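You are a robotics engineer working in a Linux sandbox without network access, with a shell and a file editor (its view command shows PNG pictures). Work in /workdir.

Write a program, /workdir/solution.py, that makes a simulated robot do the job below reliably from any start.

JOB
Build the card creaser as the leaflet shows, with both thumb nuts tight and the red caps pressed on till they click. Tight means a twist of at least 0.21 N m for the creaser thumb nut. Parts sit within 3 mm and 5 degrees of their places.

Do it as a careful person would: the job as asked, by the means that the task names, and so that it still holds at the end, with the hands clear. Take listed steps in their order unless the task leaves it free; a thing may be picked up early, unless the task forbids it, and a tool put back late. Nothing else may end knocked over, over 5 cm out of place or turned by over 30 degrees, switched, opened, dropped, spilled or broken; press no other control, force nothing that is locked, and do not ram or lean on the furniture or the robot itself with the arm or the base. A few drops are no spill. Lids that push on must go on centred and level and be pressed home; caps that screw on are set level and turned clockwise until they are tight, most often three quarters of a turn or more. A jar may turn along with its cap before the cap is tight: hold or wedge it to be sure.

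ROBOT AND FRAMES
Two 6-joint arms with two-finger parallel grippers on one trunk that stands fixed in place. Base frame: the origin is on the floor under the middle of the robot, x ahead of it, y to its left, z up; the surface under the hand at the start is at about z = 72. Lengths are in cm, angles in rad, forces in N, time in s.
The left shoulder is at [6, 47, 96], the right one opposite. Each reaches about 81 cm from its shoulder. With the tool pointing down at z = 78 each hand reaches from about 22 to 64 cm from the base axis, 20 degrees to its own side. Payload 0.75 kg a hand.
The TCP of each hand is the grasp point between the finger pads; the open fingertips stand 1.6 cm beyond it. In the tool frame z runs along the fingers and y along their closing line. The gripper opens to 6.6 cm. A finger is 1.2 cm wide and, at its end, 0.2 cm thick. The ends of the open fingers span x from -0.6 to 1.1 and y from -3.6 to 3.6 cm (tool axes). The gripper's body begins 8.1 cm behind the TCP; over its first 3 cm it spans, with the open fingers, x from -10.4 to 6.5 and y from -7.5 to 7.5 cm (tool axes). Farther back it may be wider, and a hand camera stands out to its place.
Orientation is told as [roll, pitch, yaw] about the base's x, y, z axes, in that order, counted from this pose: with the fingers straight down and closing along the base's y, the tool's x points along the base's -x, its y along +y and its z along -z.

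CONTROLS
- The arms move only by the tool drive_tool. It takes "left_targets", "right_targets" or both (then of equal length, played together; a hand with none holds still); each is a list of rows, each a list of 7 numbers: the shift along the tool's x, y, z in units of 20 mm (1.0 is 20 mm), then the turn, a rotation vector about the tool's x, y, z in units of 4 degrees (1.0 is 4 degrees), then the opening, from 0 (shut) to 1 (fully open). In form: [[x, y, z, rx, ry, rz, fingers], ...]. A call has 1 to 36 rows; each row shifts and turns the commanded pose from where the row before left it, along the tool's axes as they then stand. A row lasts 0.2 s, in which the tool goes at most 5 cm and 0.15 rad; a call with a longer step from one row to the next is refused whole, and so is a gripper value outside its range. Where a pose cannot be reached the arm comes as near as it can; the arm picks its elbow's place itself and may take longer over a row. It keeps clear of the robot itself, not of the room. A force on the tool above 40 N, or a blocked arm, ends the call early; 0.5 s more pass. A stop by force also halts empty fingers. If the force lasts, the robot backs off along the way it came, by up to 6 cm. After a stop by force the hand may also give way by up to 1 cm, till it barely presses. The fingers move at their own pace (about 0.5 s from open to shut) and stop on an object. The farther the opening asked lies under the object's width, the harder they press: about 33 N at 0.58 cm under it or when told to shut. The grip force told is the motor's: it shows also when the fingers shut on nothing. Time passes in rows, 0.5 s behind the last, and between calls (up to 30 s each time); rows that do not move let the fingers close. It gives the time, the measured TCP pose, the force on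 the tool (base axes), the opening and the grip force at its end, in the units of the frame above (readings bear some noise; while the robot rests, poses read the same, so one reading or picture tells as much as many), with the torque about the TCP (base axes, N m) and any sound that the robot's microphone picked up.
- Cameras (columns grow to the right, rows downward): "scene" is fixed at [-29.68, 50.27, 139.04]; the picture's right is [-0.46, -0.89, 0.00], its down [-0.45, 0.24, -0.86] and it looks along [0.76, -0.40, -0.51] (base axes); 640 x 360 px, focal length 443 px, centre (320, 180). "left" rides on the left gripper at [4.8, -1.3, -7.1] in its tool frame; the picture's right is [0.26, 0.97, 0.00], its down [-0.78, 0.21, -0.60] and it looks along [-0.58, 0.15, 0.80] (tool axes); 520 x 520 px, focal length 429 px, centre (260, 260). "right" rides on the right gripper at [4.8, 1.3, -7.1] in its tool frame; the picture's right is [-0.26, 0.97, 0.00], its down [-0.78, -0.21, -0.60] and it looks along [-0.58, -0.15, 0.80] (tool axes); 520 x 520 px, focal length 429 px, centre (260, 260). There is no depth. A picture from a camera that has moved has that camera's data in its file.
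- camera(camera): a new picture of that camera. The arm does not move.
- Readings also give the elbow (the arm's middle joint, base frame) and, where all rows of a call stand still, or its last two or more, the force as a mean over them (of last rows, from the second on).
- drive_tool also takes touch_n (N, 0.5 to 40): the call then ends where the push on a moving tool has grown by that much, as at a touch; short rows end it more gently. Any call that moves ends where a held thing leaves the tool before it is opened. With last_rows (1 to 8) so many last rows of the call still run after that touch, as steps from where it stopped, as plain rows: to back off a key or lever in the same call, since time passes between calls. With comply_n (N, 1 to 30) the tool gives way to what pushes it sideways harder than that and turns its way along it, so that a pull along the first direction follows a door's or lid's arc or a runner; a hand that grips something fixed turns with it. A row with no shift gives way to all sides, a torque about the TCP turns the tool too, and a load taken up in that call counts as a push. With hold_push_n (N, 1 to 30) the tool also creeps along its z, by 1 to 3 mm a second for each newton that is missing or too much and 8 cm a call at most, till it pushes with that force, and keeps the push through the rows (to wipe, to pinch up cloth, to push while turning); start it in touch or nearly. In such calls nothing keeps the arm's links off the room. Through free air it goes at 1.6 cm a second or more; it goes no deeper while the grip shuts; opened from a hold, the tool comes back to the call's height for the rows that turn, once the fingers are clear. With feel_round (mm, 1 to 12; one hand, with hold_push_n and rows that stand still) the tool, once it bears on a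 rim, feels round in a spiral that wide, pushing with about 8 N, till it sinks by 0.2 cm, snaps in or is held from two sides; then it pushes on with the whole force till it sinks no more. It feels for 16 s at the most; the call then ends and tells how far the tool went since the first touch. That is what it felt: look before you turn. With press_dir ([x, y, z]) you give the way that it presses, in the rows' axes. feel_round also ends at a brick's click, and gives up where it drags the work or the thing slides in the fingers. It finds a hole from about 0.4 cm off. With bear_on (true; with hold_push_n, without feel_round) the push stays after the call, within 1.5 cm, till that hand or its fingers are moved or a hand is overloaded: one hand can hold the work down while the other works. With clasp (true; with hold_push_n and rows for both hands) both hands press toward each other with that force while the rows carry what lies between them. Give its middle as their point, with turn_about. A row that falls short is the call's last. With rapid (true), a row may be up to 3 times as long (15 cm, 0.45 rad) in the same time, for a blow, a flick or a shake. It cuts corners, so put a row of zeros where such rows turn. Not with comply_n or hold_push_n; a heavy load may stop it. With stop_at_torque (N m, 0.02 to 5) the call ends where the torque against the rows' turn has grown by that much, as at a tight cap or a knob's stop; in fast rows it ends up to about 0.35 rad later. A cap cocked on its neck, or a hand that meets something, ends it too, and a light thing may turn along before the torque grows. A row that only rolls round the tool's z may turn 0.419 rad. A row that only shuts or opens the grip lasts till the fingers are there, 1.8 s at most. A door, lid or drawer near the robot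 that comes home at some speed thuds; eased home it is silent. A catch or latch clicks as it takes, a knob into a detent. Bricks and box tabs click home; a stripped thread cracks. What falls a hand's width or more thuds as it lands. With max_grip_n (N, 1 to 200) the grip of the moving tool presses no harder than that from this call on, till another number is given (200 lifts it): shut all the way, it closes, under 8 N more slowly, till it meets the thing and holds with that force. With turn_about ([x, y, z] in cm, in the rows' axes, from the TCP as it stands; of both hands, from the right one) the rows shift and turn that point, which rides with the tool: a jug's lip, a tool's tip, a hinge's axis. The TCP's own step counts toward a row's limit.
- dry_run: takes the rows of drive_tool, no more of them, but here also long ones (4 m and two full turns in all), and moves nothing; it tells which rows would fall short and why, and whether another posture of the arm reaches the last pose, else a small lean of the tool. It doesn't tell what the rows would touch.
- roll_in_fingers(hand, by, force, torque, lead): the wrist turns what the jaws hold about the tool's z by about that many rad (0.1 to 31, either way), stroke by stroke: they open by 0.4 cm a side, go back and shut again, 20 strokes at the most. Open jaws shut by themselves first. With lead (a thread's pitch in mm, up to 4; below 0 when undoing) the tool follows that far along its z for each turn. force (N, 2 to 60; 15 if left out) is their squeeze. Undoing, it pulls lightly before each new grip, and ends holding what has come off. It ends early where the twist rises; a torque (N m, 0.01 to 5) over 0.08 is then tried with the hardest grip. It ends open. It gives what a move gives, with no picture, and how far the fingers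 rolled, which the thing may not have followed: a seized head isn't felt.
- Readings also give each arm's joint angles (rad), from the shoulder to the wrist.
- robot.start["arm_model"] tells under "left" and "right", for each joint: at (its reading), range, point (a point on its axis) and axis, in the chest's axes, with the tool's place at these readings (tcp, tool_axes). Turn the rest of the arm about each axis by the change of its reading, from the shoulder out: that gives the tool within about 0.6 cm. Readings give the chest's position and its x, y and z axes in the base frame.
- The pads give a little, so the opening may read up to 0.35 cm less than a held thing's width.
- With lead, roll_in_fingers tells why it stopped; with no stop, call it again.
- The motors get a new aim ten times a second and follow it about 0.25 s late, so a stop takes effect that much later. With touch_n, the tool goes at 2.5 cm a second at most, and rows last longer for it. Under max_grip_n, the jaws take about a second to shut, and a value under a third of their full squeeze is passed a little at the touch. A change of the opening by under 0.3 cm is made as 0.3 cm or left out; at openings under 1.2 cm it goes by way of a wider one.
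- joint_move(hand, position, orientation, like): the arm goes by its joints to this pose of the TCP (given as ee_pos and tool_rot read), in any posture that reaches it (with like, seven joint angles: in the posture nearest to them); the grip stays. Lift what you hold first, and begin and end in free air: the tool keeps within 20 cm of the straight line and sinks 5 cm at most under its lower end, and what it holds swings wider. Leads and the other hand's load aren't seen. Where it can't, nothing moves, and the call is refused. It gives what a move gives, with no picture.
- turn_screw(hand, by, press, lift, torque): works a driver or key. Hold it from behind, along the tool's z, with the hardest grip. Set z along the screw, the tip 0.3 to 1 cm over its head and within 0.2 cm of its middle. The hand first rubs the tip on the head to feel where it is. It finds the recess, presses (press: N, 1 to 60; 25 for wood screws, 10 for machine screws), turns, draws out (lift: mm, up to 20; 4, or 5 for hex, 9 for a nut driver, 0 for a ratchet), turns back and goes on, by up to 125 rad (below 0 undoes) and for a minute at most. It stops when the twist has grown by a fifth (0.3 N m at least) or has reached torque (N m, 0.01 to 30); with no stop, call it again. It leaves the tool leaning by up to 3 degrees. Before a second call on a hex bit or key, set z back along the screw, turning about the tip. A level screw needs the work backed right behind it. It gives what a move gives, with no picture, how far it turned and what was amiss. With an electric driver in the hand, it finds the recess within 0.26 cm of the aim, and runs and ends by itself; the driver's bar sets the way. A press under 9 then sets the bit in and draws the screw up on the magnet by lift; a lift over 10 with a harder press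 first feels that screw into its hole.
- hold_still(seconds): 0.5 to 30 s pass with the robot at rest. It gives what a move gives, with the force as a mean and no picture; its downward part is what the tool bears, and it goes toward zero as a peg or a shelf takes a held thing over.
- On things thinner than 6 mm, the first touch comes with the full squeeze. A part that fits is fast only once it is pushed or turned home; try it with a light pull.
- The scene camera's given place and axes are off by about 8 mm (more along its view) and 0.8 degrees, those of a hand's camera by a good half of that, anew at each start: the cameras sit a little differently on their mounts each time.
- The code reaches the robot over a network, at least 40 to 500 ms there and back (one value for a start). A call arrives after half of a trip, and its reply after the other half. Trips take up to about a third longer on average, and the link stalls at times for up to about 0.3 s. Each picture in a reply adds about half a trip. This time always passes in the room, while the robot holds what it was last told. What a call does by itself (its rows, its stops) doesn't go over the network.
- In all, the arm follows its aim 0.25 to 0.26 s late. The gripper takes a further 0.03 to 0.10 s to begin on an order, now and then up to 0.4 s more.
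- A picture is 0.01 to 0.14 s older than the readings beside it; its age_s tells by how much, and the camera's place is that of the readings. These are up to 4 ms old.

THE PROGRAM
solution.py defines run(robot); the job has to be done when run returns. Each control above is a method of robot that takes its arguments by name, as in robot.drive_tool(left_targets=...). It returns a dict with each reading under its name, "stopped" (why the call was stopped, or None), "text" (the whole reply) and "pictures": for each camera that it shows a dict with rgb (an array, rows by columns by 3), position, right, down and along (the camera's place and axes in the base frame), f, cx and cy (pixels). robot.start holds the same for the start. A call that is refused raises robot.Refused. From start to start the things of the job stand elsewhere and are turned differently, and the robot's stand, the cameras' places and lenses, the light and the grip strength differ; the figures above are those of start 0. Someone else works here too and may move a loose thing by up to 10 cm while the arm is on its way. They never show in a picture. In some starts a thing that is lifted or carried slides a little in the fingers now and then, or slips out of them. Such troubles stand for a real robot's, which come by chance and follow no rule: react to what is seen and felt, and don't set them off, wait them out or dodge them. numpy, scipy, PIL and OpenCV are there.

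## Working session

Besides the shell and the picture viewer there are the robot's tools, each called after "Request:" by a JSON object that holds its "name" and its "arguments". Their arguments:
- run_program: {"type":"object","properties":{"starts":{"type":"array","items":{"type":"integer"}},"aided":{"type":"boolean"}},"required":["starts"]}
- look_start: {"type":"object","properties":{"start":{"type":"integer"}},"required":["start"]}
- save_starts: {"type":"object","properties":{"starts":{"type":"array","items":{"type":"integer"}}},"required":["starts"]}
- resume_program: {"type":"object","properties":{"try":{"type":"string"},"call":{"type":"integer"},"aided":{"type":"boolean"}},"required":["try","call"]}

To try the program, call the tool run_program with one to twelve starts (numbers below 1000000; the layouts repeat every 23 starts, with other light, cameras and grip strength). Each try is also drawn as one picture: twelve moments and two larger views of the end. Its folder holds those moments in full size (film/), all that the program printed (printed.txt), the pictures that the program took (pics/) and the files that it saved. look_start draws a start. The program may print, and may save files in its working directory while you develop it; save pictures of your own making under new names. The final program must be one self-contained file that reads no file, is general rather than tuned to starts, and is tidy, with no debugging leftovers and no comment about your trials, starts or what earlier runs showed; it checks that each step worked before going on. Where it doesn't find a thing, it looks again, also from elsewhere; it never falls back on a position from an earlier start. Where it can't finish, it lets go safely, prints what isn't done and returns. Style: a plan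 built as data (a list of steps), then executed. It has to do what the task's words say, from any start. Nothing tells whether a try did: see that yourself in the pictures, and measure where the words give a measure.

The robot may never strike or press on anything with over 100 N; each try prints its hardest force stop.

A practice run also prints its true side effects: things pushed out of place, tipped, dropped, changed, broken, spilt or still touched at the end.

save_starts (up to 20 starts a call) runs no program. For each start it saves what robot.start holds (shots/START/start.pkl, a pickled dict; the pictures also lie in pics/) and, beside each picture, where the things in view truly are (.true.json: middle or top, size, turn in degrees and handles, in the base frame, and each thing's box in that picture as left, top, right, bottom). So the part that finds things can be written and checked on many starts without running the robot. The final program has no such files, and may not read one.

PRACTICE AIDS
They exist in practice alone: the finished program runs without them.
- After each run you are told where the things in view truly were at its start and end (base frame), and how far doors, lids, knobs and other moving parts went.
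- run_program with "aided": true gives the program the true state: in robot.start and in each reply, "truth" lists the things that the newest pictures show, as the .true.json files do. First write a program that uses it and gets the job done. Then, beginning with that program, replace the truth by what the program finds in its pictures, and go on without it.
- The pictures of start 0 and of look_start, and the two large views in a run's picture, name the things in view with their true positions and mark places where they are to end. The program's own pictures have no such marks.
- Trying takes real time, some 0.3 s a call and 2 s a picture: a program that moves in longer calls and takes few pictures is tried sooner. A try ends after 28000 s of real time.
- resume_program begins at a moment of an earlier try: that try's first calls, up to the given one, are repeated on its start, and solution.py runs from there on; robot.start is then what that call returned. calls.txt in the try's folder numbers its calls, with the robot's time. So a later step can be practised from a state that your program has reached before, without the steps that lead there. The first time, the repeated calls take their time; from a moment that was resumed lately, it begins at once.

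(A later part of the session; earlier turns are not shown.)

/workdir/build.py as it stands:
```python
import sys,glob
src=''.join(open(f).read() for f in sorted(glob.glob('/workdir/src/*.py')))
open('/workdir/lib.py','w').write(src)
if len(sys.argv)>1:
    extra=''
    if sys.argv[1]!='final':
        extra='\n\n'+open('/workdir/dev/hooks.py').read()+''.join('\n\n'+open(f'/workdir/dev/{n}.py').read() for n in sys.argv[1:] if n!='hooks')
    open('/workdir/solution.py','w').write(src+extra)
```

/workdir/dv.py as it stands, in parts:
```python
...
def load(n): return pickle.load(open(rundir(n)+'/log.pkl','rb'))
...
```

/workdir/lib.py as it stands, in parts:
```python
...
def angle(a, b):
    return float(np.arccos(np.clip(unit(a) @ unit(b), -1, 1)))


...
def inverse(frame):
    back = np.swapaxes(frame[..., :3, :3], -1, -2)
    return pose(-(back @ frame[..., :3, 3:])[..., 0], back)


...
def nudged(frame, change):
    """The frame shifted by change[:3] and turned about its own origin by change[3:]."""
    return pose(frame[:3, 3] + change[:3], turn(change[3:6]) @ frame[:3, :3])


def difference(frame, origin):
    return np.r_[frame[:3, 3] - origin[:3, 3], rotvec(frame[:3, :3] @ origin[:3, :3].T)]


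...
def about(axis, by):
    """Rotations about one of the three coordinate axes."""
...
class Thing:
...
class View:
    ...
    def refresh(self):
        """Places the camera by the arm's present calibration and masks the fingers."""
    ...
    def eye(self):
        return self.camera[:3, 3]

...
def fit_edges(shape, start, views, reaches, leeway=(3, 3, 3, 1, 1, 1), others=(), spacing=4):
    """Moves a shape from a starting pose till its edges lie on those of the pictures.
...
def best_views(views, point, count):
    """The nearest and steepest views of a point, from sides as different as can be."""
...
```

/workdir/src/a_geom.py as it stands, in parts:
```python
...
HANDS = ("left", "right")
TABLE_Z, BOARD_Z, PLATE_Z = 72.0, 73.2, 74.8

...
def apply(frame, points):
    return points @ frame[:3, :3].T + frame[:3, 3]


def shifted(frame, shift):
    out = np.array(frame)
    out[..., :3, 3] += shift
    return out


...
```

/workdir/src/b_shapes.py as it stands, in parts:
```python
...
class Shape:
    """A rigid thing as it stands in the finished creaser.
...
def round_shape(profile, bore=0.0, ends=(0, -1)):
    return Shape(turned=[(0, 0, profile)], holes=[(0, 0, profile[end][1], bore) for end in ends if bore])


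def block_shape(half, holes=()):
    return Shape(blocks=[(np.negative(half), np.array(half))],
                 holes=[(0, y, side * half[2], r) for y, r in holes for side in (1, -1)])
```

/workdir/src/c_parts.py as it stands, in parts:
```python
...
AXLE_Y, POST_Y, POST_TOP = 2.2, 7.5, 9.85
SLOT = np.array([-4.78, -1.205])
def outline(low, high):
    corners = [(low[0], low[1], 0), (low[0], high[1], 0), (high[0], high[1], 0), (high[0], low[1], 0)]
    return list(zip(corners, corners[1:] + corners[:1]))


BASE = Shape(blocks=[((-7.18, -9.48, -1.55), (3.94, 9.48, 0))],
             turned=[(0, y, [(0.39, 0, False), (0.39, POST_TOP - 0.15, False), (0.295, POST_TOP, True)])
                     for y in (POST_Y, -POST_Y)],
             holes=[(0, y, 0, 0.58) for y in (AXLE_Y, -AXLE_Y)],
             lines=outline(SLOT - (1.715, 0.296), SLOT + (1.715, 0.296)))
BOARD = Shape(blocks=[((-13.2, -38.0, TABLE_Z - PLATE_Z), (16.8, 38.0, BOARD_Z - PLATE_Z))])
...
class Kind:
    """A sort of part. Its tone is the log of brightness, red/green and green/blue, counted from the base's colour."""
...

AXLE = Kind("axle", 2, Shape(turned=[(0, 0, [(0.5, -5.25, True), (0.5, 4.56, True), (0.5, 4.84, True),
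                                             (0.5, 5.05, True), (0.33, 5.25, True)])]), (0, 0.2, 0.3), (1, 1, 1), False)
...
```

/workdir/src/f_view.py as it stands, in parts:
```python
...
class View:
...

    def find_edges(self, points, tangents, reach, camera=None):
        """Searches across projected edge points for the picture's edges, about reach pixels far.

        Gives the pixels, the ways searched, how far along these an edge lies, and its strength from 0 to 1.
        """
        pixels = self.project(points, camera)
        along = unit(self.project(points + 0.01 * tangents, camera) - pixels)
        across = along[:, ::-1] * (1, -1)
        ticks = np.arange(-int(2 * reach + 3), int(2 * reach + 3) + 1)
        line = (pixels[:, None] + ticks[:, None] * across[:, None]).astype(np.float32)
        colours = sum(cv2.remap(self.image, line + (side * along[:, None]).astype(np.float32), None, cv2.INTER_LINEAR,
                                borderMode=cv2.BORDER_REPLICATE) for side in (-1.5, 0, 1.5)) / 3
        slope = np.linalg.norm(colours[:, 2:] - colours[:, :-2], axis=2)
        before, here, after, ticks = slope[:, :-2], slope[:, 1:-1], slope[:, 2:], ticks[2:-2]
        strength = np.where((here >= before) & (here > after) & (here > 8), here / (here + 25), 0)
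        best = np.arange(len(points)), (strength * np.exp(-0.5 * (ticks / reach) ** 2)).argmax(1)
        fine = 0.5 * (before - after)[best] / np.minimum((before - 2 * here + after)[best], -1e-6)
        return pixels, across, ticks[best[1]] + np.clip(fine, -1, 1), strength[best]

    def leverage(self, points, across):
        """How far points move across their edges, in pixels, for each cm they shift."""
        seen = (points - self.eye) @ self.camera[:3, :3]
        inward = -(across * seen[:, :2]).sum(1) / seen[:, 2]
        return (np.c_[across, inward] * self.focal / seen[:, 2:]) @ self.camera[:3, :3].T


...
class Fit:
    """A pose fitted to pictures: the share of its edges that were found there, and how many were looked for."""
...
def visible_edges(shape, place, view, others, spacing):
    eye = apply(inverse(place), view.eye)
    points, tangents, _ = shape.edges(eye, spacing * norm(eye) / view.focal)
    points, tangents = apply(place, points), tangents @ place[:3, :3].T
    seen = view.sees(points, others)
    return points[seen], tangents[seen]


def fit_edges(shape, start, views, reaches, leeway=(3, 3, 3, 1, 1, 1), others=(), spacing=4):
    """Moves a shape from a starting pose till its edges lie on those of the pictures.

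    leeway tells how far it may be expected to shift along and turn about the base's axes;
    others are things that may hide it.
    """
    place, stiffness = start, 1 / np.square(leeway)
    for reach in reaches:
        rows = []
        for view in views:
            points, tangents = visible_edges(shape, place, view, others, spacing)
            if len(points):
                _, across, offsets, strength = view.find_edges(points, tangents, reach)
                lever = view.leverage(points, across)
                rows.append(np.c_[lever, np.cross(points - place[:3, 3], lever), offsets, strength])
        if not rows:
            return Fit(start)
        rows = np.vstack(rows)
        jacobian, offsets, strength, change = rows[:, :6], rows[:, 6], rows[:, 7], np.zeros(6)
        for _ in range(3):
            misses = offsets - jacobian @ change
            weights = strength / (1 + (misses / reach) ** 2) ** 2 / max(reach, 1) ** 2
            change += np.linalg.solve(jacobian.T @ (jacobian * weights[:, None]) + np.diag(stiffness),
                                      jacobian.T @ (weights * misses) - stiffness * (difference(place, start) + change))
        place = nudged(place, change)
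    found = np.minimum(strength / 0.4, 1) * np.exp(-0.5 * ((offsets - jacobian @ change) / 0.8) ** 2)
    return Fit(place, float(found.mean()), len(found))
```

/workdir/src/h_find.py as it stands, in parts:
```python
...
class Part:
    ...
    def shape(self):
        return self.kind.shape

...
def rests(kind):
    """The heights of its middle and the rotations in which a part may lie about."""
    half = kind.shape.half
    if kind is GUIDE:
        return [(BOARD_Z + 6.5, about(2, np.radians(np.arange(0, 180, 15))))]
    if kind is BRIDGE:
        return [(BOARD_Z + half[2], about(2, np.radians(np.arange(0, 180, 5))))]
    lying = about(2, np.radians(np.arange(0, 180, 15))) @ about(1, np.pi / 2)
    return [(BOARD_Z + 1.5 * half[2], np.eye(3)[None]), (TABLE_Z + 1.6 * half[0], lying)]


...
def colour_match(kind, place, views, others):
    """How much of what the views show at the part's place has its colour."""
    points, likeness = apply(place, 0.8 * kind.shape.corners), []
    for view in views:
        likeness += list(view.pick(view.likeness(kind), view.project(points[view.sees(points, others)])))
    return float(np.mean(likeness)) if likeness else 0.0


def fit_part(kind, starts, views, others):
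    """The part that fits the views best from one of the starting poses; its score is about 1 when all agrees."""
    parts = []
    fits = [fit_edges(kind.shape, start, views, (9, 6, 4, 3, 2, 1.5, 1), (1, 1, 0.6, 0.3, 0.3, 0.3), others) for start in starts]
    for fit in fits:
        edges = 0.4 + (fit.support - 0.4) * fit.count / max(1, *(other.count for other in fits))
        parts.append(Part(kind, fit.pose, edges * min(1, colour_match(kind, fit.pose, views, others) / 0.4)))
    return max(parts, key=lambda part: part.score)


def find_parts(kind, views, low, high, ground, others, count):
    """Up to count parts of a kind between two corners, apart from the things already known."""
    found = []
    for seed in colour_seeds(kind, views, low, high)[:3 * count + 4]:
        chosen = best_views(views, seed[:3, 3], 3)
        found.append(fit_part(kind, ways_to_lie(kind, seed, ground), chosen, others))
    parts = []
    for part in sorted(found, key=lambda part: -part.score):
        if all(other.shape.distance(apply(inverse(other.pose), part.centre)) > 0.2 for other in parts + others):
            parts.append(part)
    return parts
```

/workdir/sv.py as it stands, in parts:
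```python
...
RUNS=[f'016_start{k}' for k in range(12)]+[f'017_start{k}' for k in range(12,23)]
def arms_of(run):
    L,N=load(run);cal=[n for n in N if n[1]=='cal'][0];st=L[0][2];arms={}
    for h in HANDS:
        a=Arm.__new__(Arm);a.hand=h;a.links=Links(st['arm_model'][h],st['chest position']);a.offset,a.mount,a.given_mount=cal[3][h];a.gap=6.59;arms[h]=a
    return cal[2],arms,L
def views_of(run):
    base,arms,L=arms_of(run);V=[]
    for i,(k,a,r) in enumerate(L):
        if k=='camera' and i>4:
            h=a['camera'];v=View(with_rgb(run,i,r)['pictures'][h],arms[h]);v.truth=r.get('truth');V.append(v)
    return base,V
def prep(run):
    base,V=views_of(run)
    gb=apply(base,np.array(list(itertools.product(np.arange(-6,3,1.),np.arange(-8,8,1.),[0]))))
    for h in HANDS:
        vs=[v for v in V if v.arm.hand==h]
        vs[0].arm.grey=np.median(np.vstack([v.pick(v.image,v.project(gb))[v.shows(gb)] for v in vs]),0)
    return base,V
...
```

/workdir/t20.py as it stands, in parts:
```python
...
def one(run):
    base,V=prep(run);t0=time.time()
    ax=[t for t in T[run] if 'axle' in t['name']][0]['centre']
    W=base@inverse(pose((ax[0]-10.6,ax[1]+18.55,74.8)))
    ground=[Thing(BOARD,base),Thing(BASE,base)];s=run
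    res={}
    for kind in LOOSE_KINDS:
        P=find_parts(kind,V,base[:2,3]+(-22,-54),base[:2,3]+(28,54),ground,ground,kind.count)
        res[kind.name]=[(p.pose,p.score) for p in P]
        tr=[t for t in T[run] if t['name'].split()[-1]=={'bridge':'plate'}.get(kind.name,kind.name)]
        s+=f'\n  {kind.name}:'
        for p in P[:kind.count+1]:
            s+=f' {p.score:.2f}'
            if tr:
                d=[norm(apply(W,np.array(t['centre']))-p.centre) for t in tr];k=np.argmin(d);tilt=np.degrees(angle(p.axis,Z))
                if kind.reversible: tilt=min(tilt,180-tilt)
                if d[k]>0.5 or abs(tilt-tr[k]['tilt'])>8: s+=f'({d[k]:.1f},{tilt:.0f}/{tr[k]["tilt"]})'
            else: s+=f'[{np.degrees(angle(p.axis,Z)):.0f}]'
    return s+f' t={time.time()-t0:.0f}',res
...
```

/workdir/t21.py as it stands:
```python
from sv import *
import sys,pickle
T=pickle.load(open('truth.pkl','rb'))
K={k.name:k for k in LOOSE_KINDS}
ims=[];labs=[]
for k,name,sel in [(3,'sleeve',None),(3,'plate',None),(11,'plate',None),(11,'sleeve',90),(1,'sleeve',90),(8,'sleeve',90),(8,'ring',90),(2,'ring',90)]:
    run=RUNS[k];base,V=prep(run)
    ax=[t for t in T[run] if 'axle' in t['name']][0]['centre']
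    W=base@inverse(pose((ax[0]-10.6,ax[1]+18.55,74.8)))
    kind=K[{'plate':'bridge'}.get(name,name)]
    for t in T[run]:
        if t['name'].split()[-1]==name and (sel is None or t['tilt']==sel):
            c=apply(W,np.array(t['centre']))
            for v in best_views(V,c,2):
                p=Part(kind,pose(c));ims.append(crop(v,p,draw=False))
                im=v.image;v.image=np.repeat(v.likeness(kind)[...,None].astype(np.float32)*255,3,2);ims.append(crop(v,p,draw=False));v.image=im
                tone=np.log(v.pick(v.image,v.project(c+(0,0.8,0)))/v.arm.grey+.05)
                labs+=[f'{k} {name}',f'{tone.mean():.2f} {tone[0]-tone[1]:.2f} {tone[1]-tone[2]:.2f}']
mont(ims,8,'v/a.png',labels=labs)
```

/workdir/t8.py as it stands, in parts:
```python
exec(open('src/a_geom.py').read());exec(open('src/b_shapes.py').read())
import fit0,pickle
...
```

View /workdir/v/a.png

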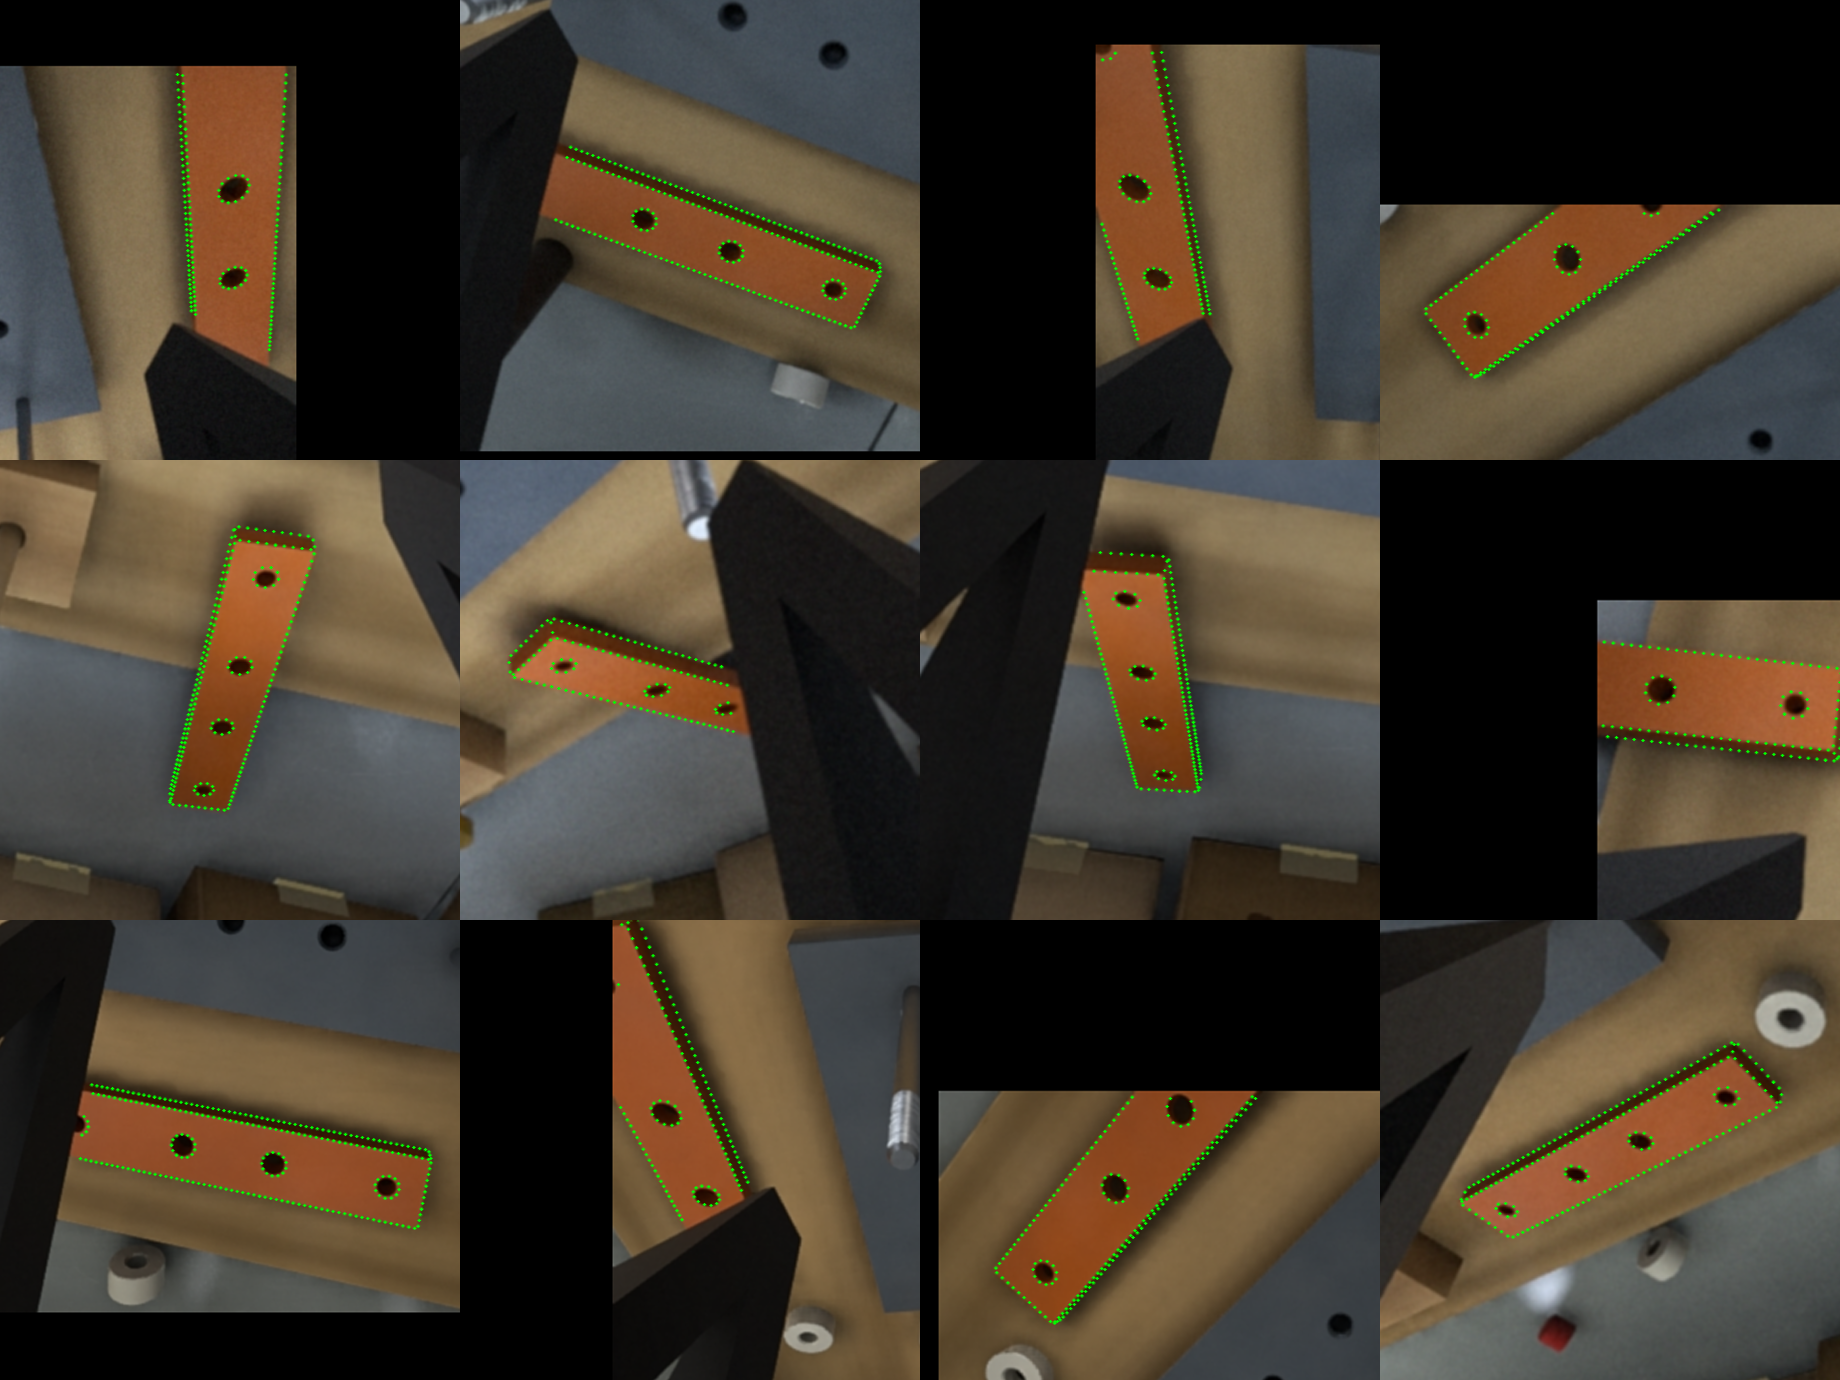

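```bash
cd /workdir; cat > t24.py <<'E'
from sv import *
import pickle
R=pickle.load(open('found.pkl','rb'))
for run,res in R.items():
    base,_,_=arms_of(run);rows=[]
    for n in('wheel','ring'):
        for p,s in res[n][:5]:
            d=inverse(base)@p
            if s>0.6 and angle(d[:3,2],Z)<0.1: rows.append(np.r_[d[:3,3],d[:2,2],n=='ring'])
    rows=np.array(rows);A=np.c_[np.ones(len(rows)),rows[:,:2],rows[:,5]]
    c=np.linalg.lstsq(A,rows[:,2],rcond=None)[0]
    print(run,c,'resid',(rows[:,2]-A@c).std().round(3),'mean axis',rows[:,3:5].mean(0))
E
python3 t24.py
```

```text
016_start0 [-1.094 -0.003  0.002 -0.022] resid 0.018 mean axis [0.021 0.001]
016_start1 [-1.063 -0.001 -0.003 -0.006] resid 0.037 mean axis [0.016 0.002]
016_start2 [-1.062 -0.002 -0.005 -0.034] resid 0.026 mean axis [0.013 0.003]
016_start3 [-1.182 -0.004  0.     0.003] resid 0.061 mean axis [0.019 0.009]
016_start8 [-1.121  0.006  0.001  0.07 ] resid 0.017 mean axis [ 0.019 -0.002]
016_start11 [-0.91   0.003 -0.007 -0.186] resid 0.065 mean axis [ 0.024 -0.005]
```

```bash
cd /workdir; cat > shp.py <<'E'
from sv import *
def tune(make,p0,items,steps=(0.08,0.04,0.02),free=None,leeway=(1,1,1,.3,.3,.3)):
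    "items: list of [pose,views,others]"
    p=dict(p0)
    def ev(p,keep=False):
        s=make(**p);t=0
        for it in items:
            f=fit_edges(s,it[0],it[1],(1.5,1),leeway,it[2],spacing=3);t+=f.support
            if keep: it[0]=f.pose
        return t/len(items)
    best=ev(p,True);print('start',round(best,3))
    for st in steps:
        for k in free or p0:
            for d in(st,-st):
                moved=False
                for _ in range(6):
                    q=dict(p);q[k]+=d;e=ev(q)
                    if e>best+0.001: p,best,moved=q,e,True
                    else: break
                if moved: break
        best=ev(p,True)
    print(round(best,3),{k:round(v,3) for k,v in p.items()});return p
E
cat > t25.py <<'E'
from shp import *
import pickle,sys
R=pickle.load(open('found.pkl','rb'))
I={}
for k in(0,1,2,8):
    run=RUNS[k];base,V=prep(run);ground=[Thing(BOARD,base),Thing(BASE,base)]
    I.setdefault('base',[]).append([base,V[1:8:2]+V[14:20:2],[]])
    for n,lst in R[run].items():
        for p,s in lst[:2]:
            if s>0.52: I.setdefault(n,[]).append([p,best_views(V,p[:3,3],3),ground[1:]])
def base(t,r,top,tip,ch,hole,x0,x1,y):
    return Shape(blocks=[((x0,-y,-t),(x1,y,0))],turned=[(0,y_,[(r,0,False),(r,top-ch,False),(tip,top,True)]) for y_ in(7.5,-7.5)],holes=[(0,y_,0,hole) for y_ in(2.2,-2.2)],lines=outline(SLOT-(1.715,.296),SLOT+(1.715,.296)))
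if sys.argv[1]=='a':
    tune(base,dict(t=1.55,r=.39,top=9.85,tip=.295,ch=.15,hole=.58,x0=-7.18,x1=3.94,y=9.48),I['base'])
    tune(lambda r,h,b:round_shape([(r,-h,True),(r,h,True)],b),dict(r=1.4,h=.7,b=.55),I['ring'])
    tune(lambda r,h,b:round_shape([(r,-h,True),(r,h,True)],b),dict(r=1.2,h=3.55,b=.5),I['sleeve'])
else:
    tune(lambda r,hub,z0,z1,top,b:round_shape([(hub,-.7,True),(hub,z0,True),(r,z0,True),(r,z1,True),(hub,z1,True),(hub,top,True)],b),dict(r=2.6,hub=1.355,z0=-.5,z1=.5,top=.7,b=.55),I['wheel'])
    tune(lambda x,y,z,a,b:block_shape((x,y,z),[(-7.5,a),(-2.2,b),(2.2,b),(7.5,a)]),dict(x=1.7,y=9.2,z=.5,a=.55,b=.58),I['bridge'])
    tune(lambda r,h,f:round_shape([(r,-h,True),(r,h-f,False),(r-.3*f,h-.3*f,False),(r-f,h,False)],.5,(0,)),dict(r=.97,h=.85,f=.25),I['cap'])
    tune(lambda r,z,boss,b:round_shape([(boss,-.8,True),(boss,z,True),(r,z,True),(r,.8,True)],b),dict(r=1.47,z=-.3,boss=.85,b=.5),I['nut'])
E
export OMP_NUM_THREADS=1 OPENBLAS_NUM_THREADS=1; python3 t25.py a > /tmp/a & python3 t25.py b; wait; cat /tmp/a
```

```text
start 0.728
0.789 {'r': 2.56, 'hub': 1.315, 'z0': -0.46, 'z1': 0.52, 'top': 0.7, 'b': 0.51}
start 0.728
0.791 {'x': 1.7, 'y': 9.2, 'z': 0.48, 'a': 0.39, 'b': 0.5}
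start 0.756
0.76 {'r': 0.97, 'h': 0.85, 'f': 0.25}
start 0.701
0.721 {'r': 1.45, 'z': -0.3, 'boss': 0.77, 'b': 0.46}
start 0.811
0.82 {'t': 1.55, 'r': 0.39, 'top': 9.85, 'tip': 0.295, 'ch': 0.23, 'hole': 0.58, 'x0': -7.18, 'x1': 3.98, 'y': 9.48}
start 0.762
0.809 {'r': 1.4, 'h': 0.64, 'b': 0.51}
start 0.673
0.723 {'r': 1.18, 'h': 3.51, 'b': 0.42}
```

```bash
cd /workdir; python3 - <<'E'
s=open('src/a_geom.py').read().replace('72.0, 73.2, 74.8','72.0, 73.2, 75.0');open('src/a_geom.py','w').write(s)
s=open('src/c_parts.py').read()
s=s[:s.index('AXLE = Kind')]+'''AXLE = Kind("axle", 2, round_shape([(0.5, -5.25, True), (0.5, 4.56, True), (0.5, 4.84, True), (0.5, 5.05, True),
                                    (0.33, 5.25, True)]), (0, 0.2, 0.3), (1, 1, 1), False)
WHEEL = Kind("wheel", 5, round_shape([(1.32, -0.7, True), (1.32, -0.49, True), (2.57, -0.49, True), (2.57, 0.49, True),
                                      (1.32, 0.49, True), (1.32, 0.7, True)], 0.52), (-0.1, -0.42, -0.45), (0.6, 0.17, 0.15))
RING = Kind("ring", 5, round_shape([(1.4, -0.66, True), (1.4, 0.66, True)], 0.52), (0.72, 0.1, 0.12), (0.35, 0.06, 0.06))
SLEEVE = Kind("sleeve", 2, round_shape([(1.19, -3.52, True), (1.19, 3.52, True)], 0.43), (-0.4, 0.06, 0.04), (0.28, 0.06, 0.07))
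BRIDGE = Kind("bridge", 1, block_shape((1.7, 9.2, 0.49), [(-POST_Y, 0.42), (-AXLE_Y, 0.52), (AXLE_Y, 0.52), (POST_Y, 0.42)]),
              (-0.05, 0.7, 0.78), (0.5, 0.13, 0.25))
CAP = Kind("cap", 2, round_shape([(0.97, -0.85, True), (0.97, 0.6, False), (0.9, 0.78, False), (0.72, 0.85, False)], 0.5, (0,)),
           (-0.2, 1.25, 0.12), (0.5, 0.3, 0.16), False)
NUT = Kind("nut", 2, round_shape([(0.8, -0.8, True), (0.8, -0.3, True), (1.46, -0.3, True), (1.46, 0.8, True)], 0.46),
           (-0.2, 0.36, 1.1), (0.7, 0.13, 0.3), False)
GUIDE = Kind("guide", 1, block_shape((1.6, 0.25, 4.0)), (0.1, 0.22, 1.2), (0.6, 0.1, 0.3))
LOOSE_KINDS = (WHEEL, RING, BRIDGE, CAP, NUT, SLEEVE)
'''
s=s.replace('(3.94, 9.48, 0)','(3.96, 9.48, 0)').replace('POST_TOP - 0.15','POST_TOP - 0.2')
open('src/c_parts.py','w').write(s)
s=open('src/h_find.py').read()
s=s.replace('''    """The heights of its middle and the rotations in which a part may lie about."""''','''    """The ways in which a part may lie about: the height at which its top shows, and its rotations."""''')
s=s.replace('''        return [(BOARD_Z + half[2], about(2, np.radians(np.arange(0, 180, 5))))]''','''        return [(BOARD_Z + 2 * half[2], about(2, np.radians(np.arange(0, 180, 5))))]''')
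s=s.replace('''[(BOARD_Z + 1.5 * half[2], np.eye(3)[None]), (TABLE_Z + 1.6 * half[0], lying)]''','''[(BOARD_Z + 2 * half[2] - 0.2, np.eye(3)[None]), (TABLE_Z + 1.8 * half[0], lying)]''')
s=s.replace('''    points, likeness = apply(place, 0.8 * kind.shape.corners), []
''','''    points, likeness = apply(place, 0.8 * kind.shape.corners), []
    points = points[points[:, 2] > points[:, 2].max() - 0.3 * np.ptp(points[:, 2])]
''').replace("How much of what the views show at the part's place has its colour.","How much of what the views show at the part's top has its colour.")
s=s.replace('''for other in parts + others):''','''for other in parts + others if other.shape is not BOARD):''')
open('src/h_find.py','w').write(s)
s=open('sv.py').read()
s=s.replace('''v.truth=r.get('truth');V.append(v)
    return base,V''','''v.truth=r.get('truth');V.append(v)
    if base[2,3]<74.9:
        base=shifted(base,0.2*Z)
        for a in arms.values(): a.links.shoulder=a.links.shoulder+0.2*Z
        for v in V: v.refresh()
    return base,V''')
open('sv.py','w').write(s)
s=open('t20.py').read().replace('74.8','75.0').replace('(-22,-54)','(-18,-52)').replace('(28,54)','(27,52)');open('t20.py','w').write(s)
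E
python3 build.py; export OMP_NUM_THREADS=1 OPENBLAS_NUM_THREADS=1; python3 t20.py
```

```text
016_start0 | wheel: 0.85 0.81 0.80 0.78 0.77 0.23(1.9,85/0) | ring: 0.91 0.86 0.86 0.80 0.79 0.40(24.9,20/0) | bridge: 0.59(0.7,4/22) 0.10(8.3,8/22) | cap: 0.59[2] 0.57[2] 0.14[12] | nut: 0.64[90] 0.51[50] 0.31[87] | sleeve: 0.60 0.55 0.46(60.7,90/0) t=6
016_start1 | wheel: 0.80 0.79 0.75 0.65 0.62 0.29(3.3,82/30) | ring: 0.93 0.83 0.82 0.80 0.66 0.41(59.3,84/0) | bridge: 0.97 0.07(8.8,10/0) | cap: 0.58[1] 0.51[1] 0.15[3] | nut: 0.63[90] 0.62[2] 0.32[92] | sleeve: 0.82 0.56 0.18(3.7,6/90) t=6
016_start2 | wheel: 0.83 0.78 0.78 0.76 0.74 0.37(0.8,27/25) | ring: 0.89 0.89 0.86 0.82 0.74 0.28(50.9,77/90) | bridge: 0.92 0.00(8.7,6/0) | cap: 0.62[4] 0.59[2] | nut: 0.67 0.59(16.9,1/0) 0.21(21.6,92/0) | sleeve: 0.79 0.78 0.31(49.7,81/0) t=5
016_start3 | wheel: 0.86 0.83 0.75 0.75 0.71 0.20(3.2,76/0) | ring: 0.86 0.83 0.83 0.80 0.79 0.41(46.5,82/0) | bridge: 0.97 0.17(5.8,11/0) | cap: 0.67[1] 0.62[2] | nut: 0.73 0.59(34.2,25/0) 0.41(25.3,92/0) | sleeve: 0.86 0.18(15.6,90/0) 0.16(47.6,22/0) t=6
016_start4 | wheel: 0.72 0.67 0.66 0.56 0.50 0.28(2.4,87/0) | ring: 0.81 0.78 0.75 0.62 0.58 0.35(26.9,3/0) | bridge: 0.97 | cap: 0.60[177] 0.56[93] 0.08[5] | nut: 0.70[1] 0.68[0] 0.39[173] | sleeve: 0.79 0.74 0.23(9.0,11/0) t=5
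016_start5 | wheel: 0.74 0.74 0.72 0.62 0.61 0.23(3.3,74/0) | ring: 0.78 0.76 0.76 0.73 0.66 0.35(33.2,85/0) | bridge: 0.91 | cap: 0.71[2] 0.69[1] | nut: 0.65(18.2,0/49) 0.52 0.27(26.3,89/49) | sleeve: 0.86 0.76 0.27(51.8,90/0) t=5
016_start6 | wheel: 0.70 0.65 0.61 0.60 0.51 0.22(1.6,82/0) | ring: 0.86 0.83 0.74 0.71 0.59 0.49(30.9,27/0) | bridge: 0.85 0.17(8.7,15/0) | cap: 0.72[1] 0.70[2] 0.03[6] | nut: 0.71[0] 0.67[3] 0.30[89] | sleeve: 0.87 0.79 0.21(22.8,84/0) t=5
016_start7 | wheel: 0.82 0.77 0.76 0.68 0.64 0.22(2.6,90/0) | ring: 0.74 0.72 0.71 0.49 0.44(0.3,21/40) 0.44(0.8,38/40) | bridge: 0.76 | cap: 0.60[2] 0.55[6] | nut: 0.65[1] 0.56[1] 0.25[90] | sleeve: 0.77 0.71 0.30(51.7,84/0) t=5
016_start8 | wheel: 0.77 0.70 0.59 0.57 0.49 0.23(2.7,81/0) | ring: 0.76 0.63(0.3,82/90) 0.62(0.5,10/0) 0.58 0.43 0.37(53.3,80/90) | bridge: 0.81 | cap: 0.71[1] 0.67[1] | nut: 0.70 0.66 0.30(8.2,91/0) | sleeve: 0.81 0.29(1.2,80/90) 0.19(4.9,9/90) t=5
016_start9 | wheel: 0.76 0.73 0.71 0.70 0.68 0.21(1.9,88/0) | ring: 0.78 0.75 0.73 0.72 0.68 0.48(19.5,6/0) | bridge: 0.92 0.01(8.3,10/0) | cap: 0.67[101] 0.67[178] 0.07[6] | nut: 0.71[2] 0.69[2] 0.31[93] | sleeve: 0.77 0.30(46.9,85/90) 0.27(19.4,68/90) t=5
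016_start10 | wheel: 0.76 0.75 0.72 0.72 0.63 0.19(2.0,89/0) | ring: 0.87 0.83 0.77 0.76 0.72 0.40(27.6,87/0) | bridge: 0.85 0.09(9.0,10/11) | cap: 0.60[3] 0.59[4] 0.03[173] | nut: 0.62 0.61(31.4,1/0) 0.33(19.6,92/0) | sleeve: 0.87 0.55 0.29(23.5,78/0) t=5
016_start11 | wheel: 0.80 0.78 0.72 0.68 0.66 0.36(1.2,37/0) | ring: 0.81 0.79 0.78 0.73 0.66 0.44(34.8,77/90) | bridge: 0.83 0.08(9.4,23/0) | cap: 0.65[102] 0.57[2] | nut: 0.71 0.70 0.27(9.4,95/0) | sleeve: 0.80 0.74 0.28(74.8,74/0) t=5
017_start12 | wheel: 0.81 0.79 0.79 0.77 0.58 0.18(2.1,80/0) | ring: 0.91 0.87 0.78 0.77 0.72 0.46(18.0,77/42) | bridge: 0.98 0.00(9.2,8/0) | cap: 0.57[2] 0.54[86] | nut: 0.68(36.9,2/0) 0.65 0.28(37.9,89/0) | sleeve: 0.81 0.79 0.31(61.5,89/0) t=5
017_start13 | wheel: 0.80 0.78 0.76 0.73 0.73 0.19(2.5,90/0) | ring: 0.88 0.84 0.80 0.76 0.74 0.25(16.9,16/31) | bridge: 0.79 | cap: 0.71[1] 0.57[3] | nut: 0.65 0.61(25.0,1/0) 0.20(22.1,90/0) | sleeve: 0.78 0.72 0.18(55.0,17/0) t=5
017_start14 | wheel: 0.84 0.77 0.76 0.72 0.67 0.24(2.1,81/0) | ring: 0.84 0.84 0.81 0.77 0.68 0.24(54.7,80/37) | bridge: 0.94 | cap: 0.62[3] 0.54[3] | nut: 0.68 0.54 0.31(1.4,109/0) | sleeve: 0.81 0.71 0.26(45.1,87/0) t=5
017_start15 | wheel: 0.83 0.81 0.80 0.79 0.78 0.24(1.4,81/0) | ring: 0.90 0.88 0.87 0.83 0.83 0.27(22.6,6/0) | bridge: 0.97 0.06(9.2,18/0) | cap: 0.67[180] 0.65[177] | nut: 0.70 0.67(24.4,1/0) 0.26(22.3,88/0) | sleeve: 0.85 0.83 0.14(59.1,1/0) t=5
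017_start16 | wheel: 0.81 0.73 0.72 0.71 0.66 0.25(3.1,84/0) | ring: 0.82 0.79 0.72 0.70 0.47(1.1,41/44) 0.46(0.1,30/44) | bridge: 0.84 | cap: 0.68[8] 0.52[1] | nut: 0.67[1] 0.51[68] 0.37[90] | sleeve: 0.83 0.39 0.31(3.4,7/90) t=5
017_start17 | wheel: 0.81 0.81 0.77 0.66 0.66 0.21(3.4,82/30) | ring: 0.82 0.78 0.77 0.74 0.72 0.53(25.0,26/0) | bridge: 0.92 | cap: 0.65[175] 0.65[1] | nut: 0.66(19.5,1/0) 0.66 0.40(11.5,86/0) | sleeve: 0.85 0.72 0.30(81.0,78/0) t=5
017_start18 | wheel: 0.74(0.6,4/0) 0.70 0.65 0.63 0.63(0.5,2/0) 0.23(3.0,89/0) | ring: 0.70 0.65 0.64 0.60 0.58(0.5,85/90) 0.34(19.4,9/0) | bridge: 0.78 | cap: 0.64[3] 0.62[0] | nut: 0.61[1] 0.57[61] 0.22[86] | sleeve: 0.70 0.63 0.33(40.7,86/0) t=5
017_start19 | wheel: 0.75 0.70 0.62 0.61 0.54 0.24(1.5,83/0) | ring: 0.69 0.64(0.5,43/39) 0.63 0.55 0.48(0.4,46/35) 0.42(22.0,23/35) | bridge: 0.98 0.26(5.7,2/0) | cap: 0.69[1] 0.61[4] 0.25[86] | nut: 0.68[1] 0.65[1] 0.24[92] | sleeve: 0.76 0.61 0.27(8.6,5/0) t=5
017_start20 | wheel: 0.83 0.79 0.77 0.77 0.69 0.26(1.7,89/0) | ring: 0.84 0.83 0.82 0.81 0.68 0.39(43.1,81/0) | bridge: 0.75 | cap: 0.67[87] 0.59[0] | nut: 0.70[1] 0.61[2] 0.29[91] | sleeve: 0.36(23.6,83/0) 0.24(11.9,53/90) 0.22(56.8,87/0) t=5
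017_start21 | wheel: 0.69 0.68 0.66 0.64 0.57 0.20(1.6,89/0) | ring: 0.86 0.79 0.74 0.68 0.65 0.59(32.9,30/0) | bridge: 0.88 | cap: 0.70[1] 0.47[5] | nut: 0.66[1] 0.53[3] 0.20[91] | sleeve: 0.66 0.50 0.36(32.1,90/0) t=5
017_start22 | wheel: 0.72 0.66 0.66 0.63 0.63 0.21(3.0,83/28) | ring: 0.80 0.75 0.72 0.70 0.67 0.40(46.1,63/38) | bridge: 0.98 | cap: 0.64[0] 0.61[1] 0.07[5] | nut: 0.70 0.64(10.7,3/0) 0.24(22.9,87/0) | sleeve: 0.59 0.58 0.37(52.3,89/0) t=5
```

```bash
cd /workdir; python3 - <<'E'
s=open('src/f_view.py').read()
a=s.index('def fit_edges');
s=s[:a]+'''def fit_edges(shape, start, views, reaches, leeway=(3, 3, 3, 1, 1, 1), others=(), spacing=4, slack=0.01):
    """Moves a shape from a starting pose till its edges lie on those of the pictures.

    leeway tells how far it may be expected to shift along and turn about the base's axes, and slack by how many
    pixels each picture may be off as a whole; others are things that may hide the shape.
    """
    place, slips = start, np.zeros((len(views), 2))
    stiffness = 1 / np.square(np.r_[leeway, np.full(slips.size, slack / 5)])
    for reach in reaches:
        rows = []
        for view, slip, own in zip(views, slips, np.eye(len(views))):
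            points, tangents = visible_edges(shape, place, view, others, spacing)
            if len(points):
                _, across, offsets, strength = view.find_edges(points, tangents, reach, slip=slip)
                lever = view.leverage(points, across)
                rows.append(np.c_[lever, np.cross(points - place[:3, 3], lever), np.kron(own, across), offsets, strength])
        if not rows:
            return Fit(start)
        rows = np.vstack(rows)
        jacobian, offsets, strength, change = rows[:, :-2], rows[:, -2], rows[:, -1], np.zeros(len(stiffness))
        gone = np.r_[difference(place, start), slips.ravel()]
        for _ in range(3):
            misses = offsets - jacobian @ change
            weights = strength / (1 + (misses / reach) ** 2) ** 2 / max(reach, 1) ** 2
            change += np.linalg.solve(jacobian.T @ (jacobian * weights[:, None]) + np.diag(stiffness),
                                      jacobian.T @ (weights * misses) - stiffness * (gone + change))
        place, slips = nudged(place, change), slips + change[6:].reshape(-1, 2)
    found = np.minimum(strength / 0.4, 1) * np.exp(-0.5 * ((offsets - jacobian @ change) / 0.8) ** 2)
    return Fit(place, float(found.mean()), len(found))
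'''
s=s.replace('reach, camera=None):','reach, camera=None, slip=0):').replace('''        across = along[:, ::-1] * (1, -1)
''','''        pixels, across = pixels + slip, along[:, ::-1] * (1, -1)
''').replace('slack / 5','slack')
open('src/f_view.py','w').write(s)
s=open('src/h_find.py').read()
s=s.replace("(1, 1, 0.6, 0.3, 0.3, 0.3), others)","(1, 1, 0.3, 0.3, 0.3, 0.3), others, slack=2)")
open('src/h_find.py','w').write(s)
s=open('t21.py').read().replace('74.8','75.0')
import re
s=re.sub(r"for k,name,sel in \[.*\]:","for k,name,sel in [(3,'sleeve',None),(20,'sleeve',None),(8,'sleeve',90),(9,'sleeve',90),(16,'sleeve',90),(21,'sleeve',90),(0,'sleeve',0),(22,'sleeve',0)]:",s).replace("c+(0,0.8,0)","c+(0,0.8,3.5*(t['tilt']==0))")
open('t21.py','w').write(s)
E
python3 build.py; python3 t21.py
```

```text
(no output)
```

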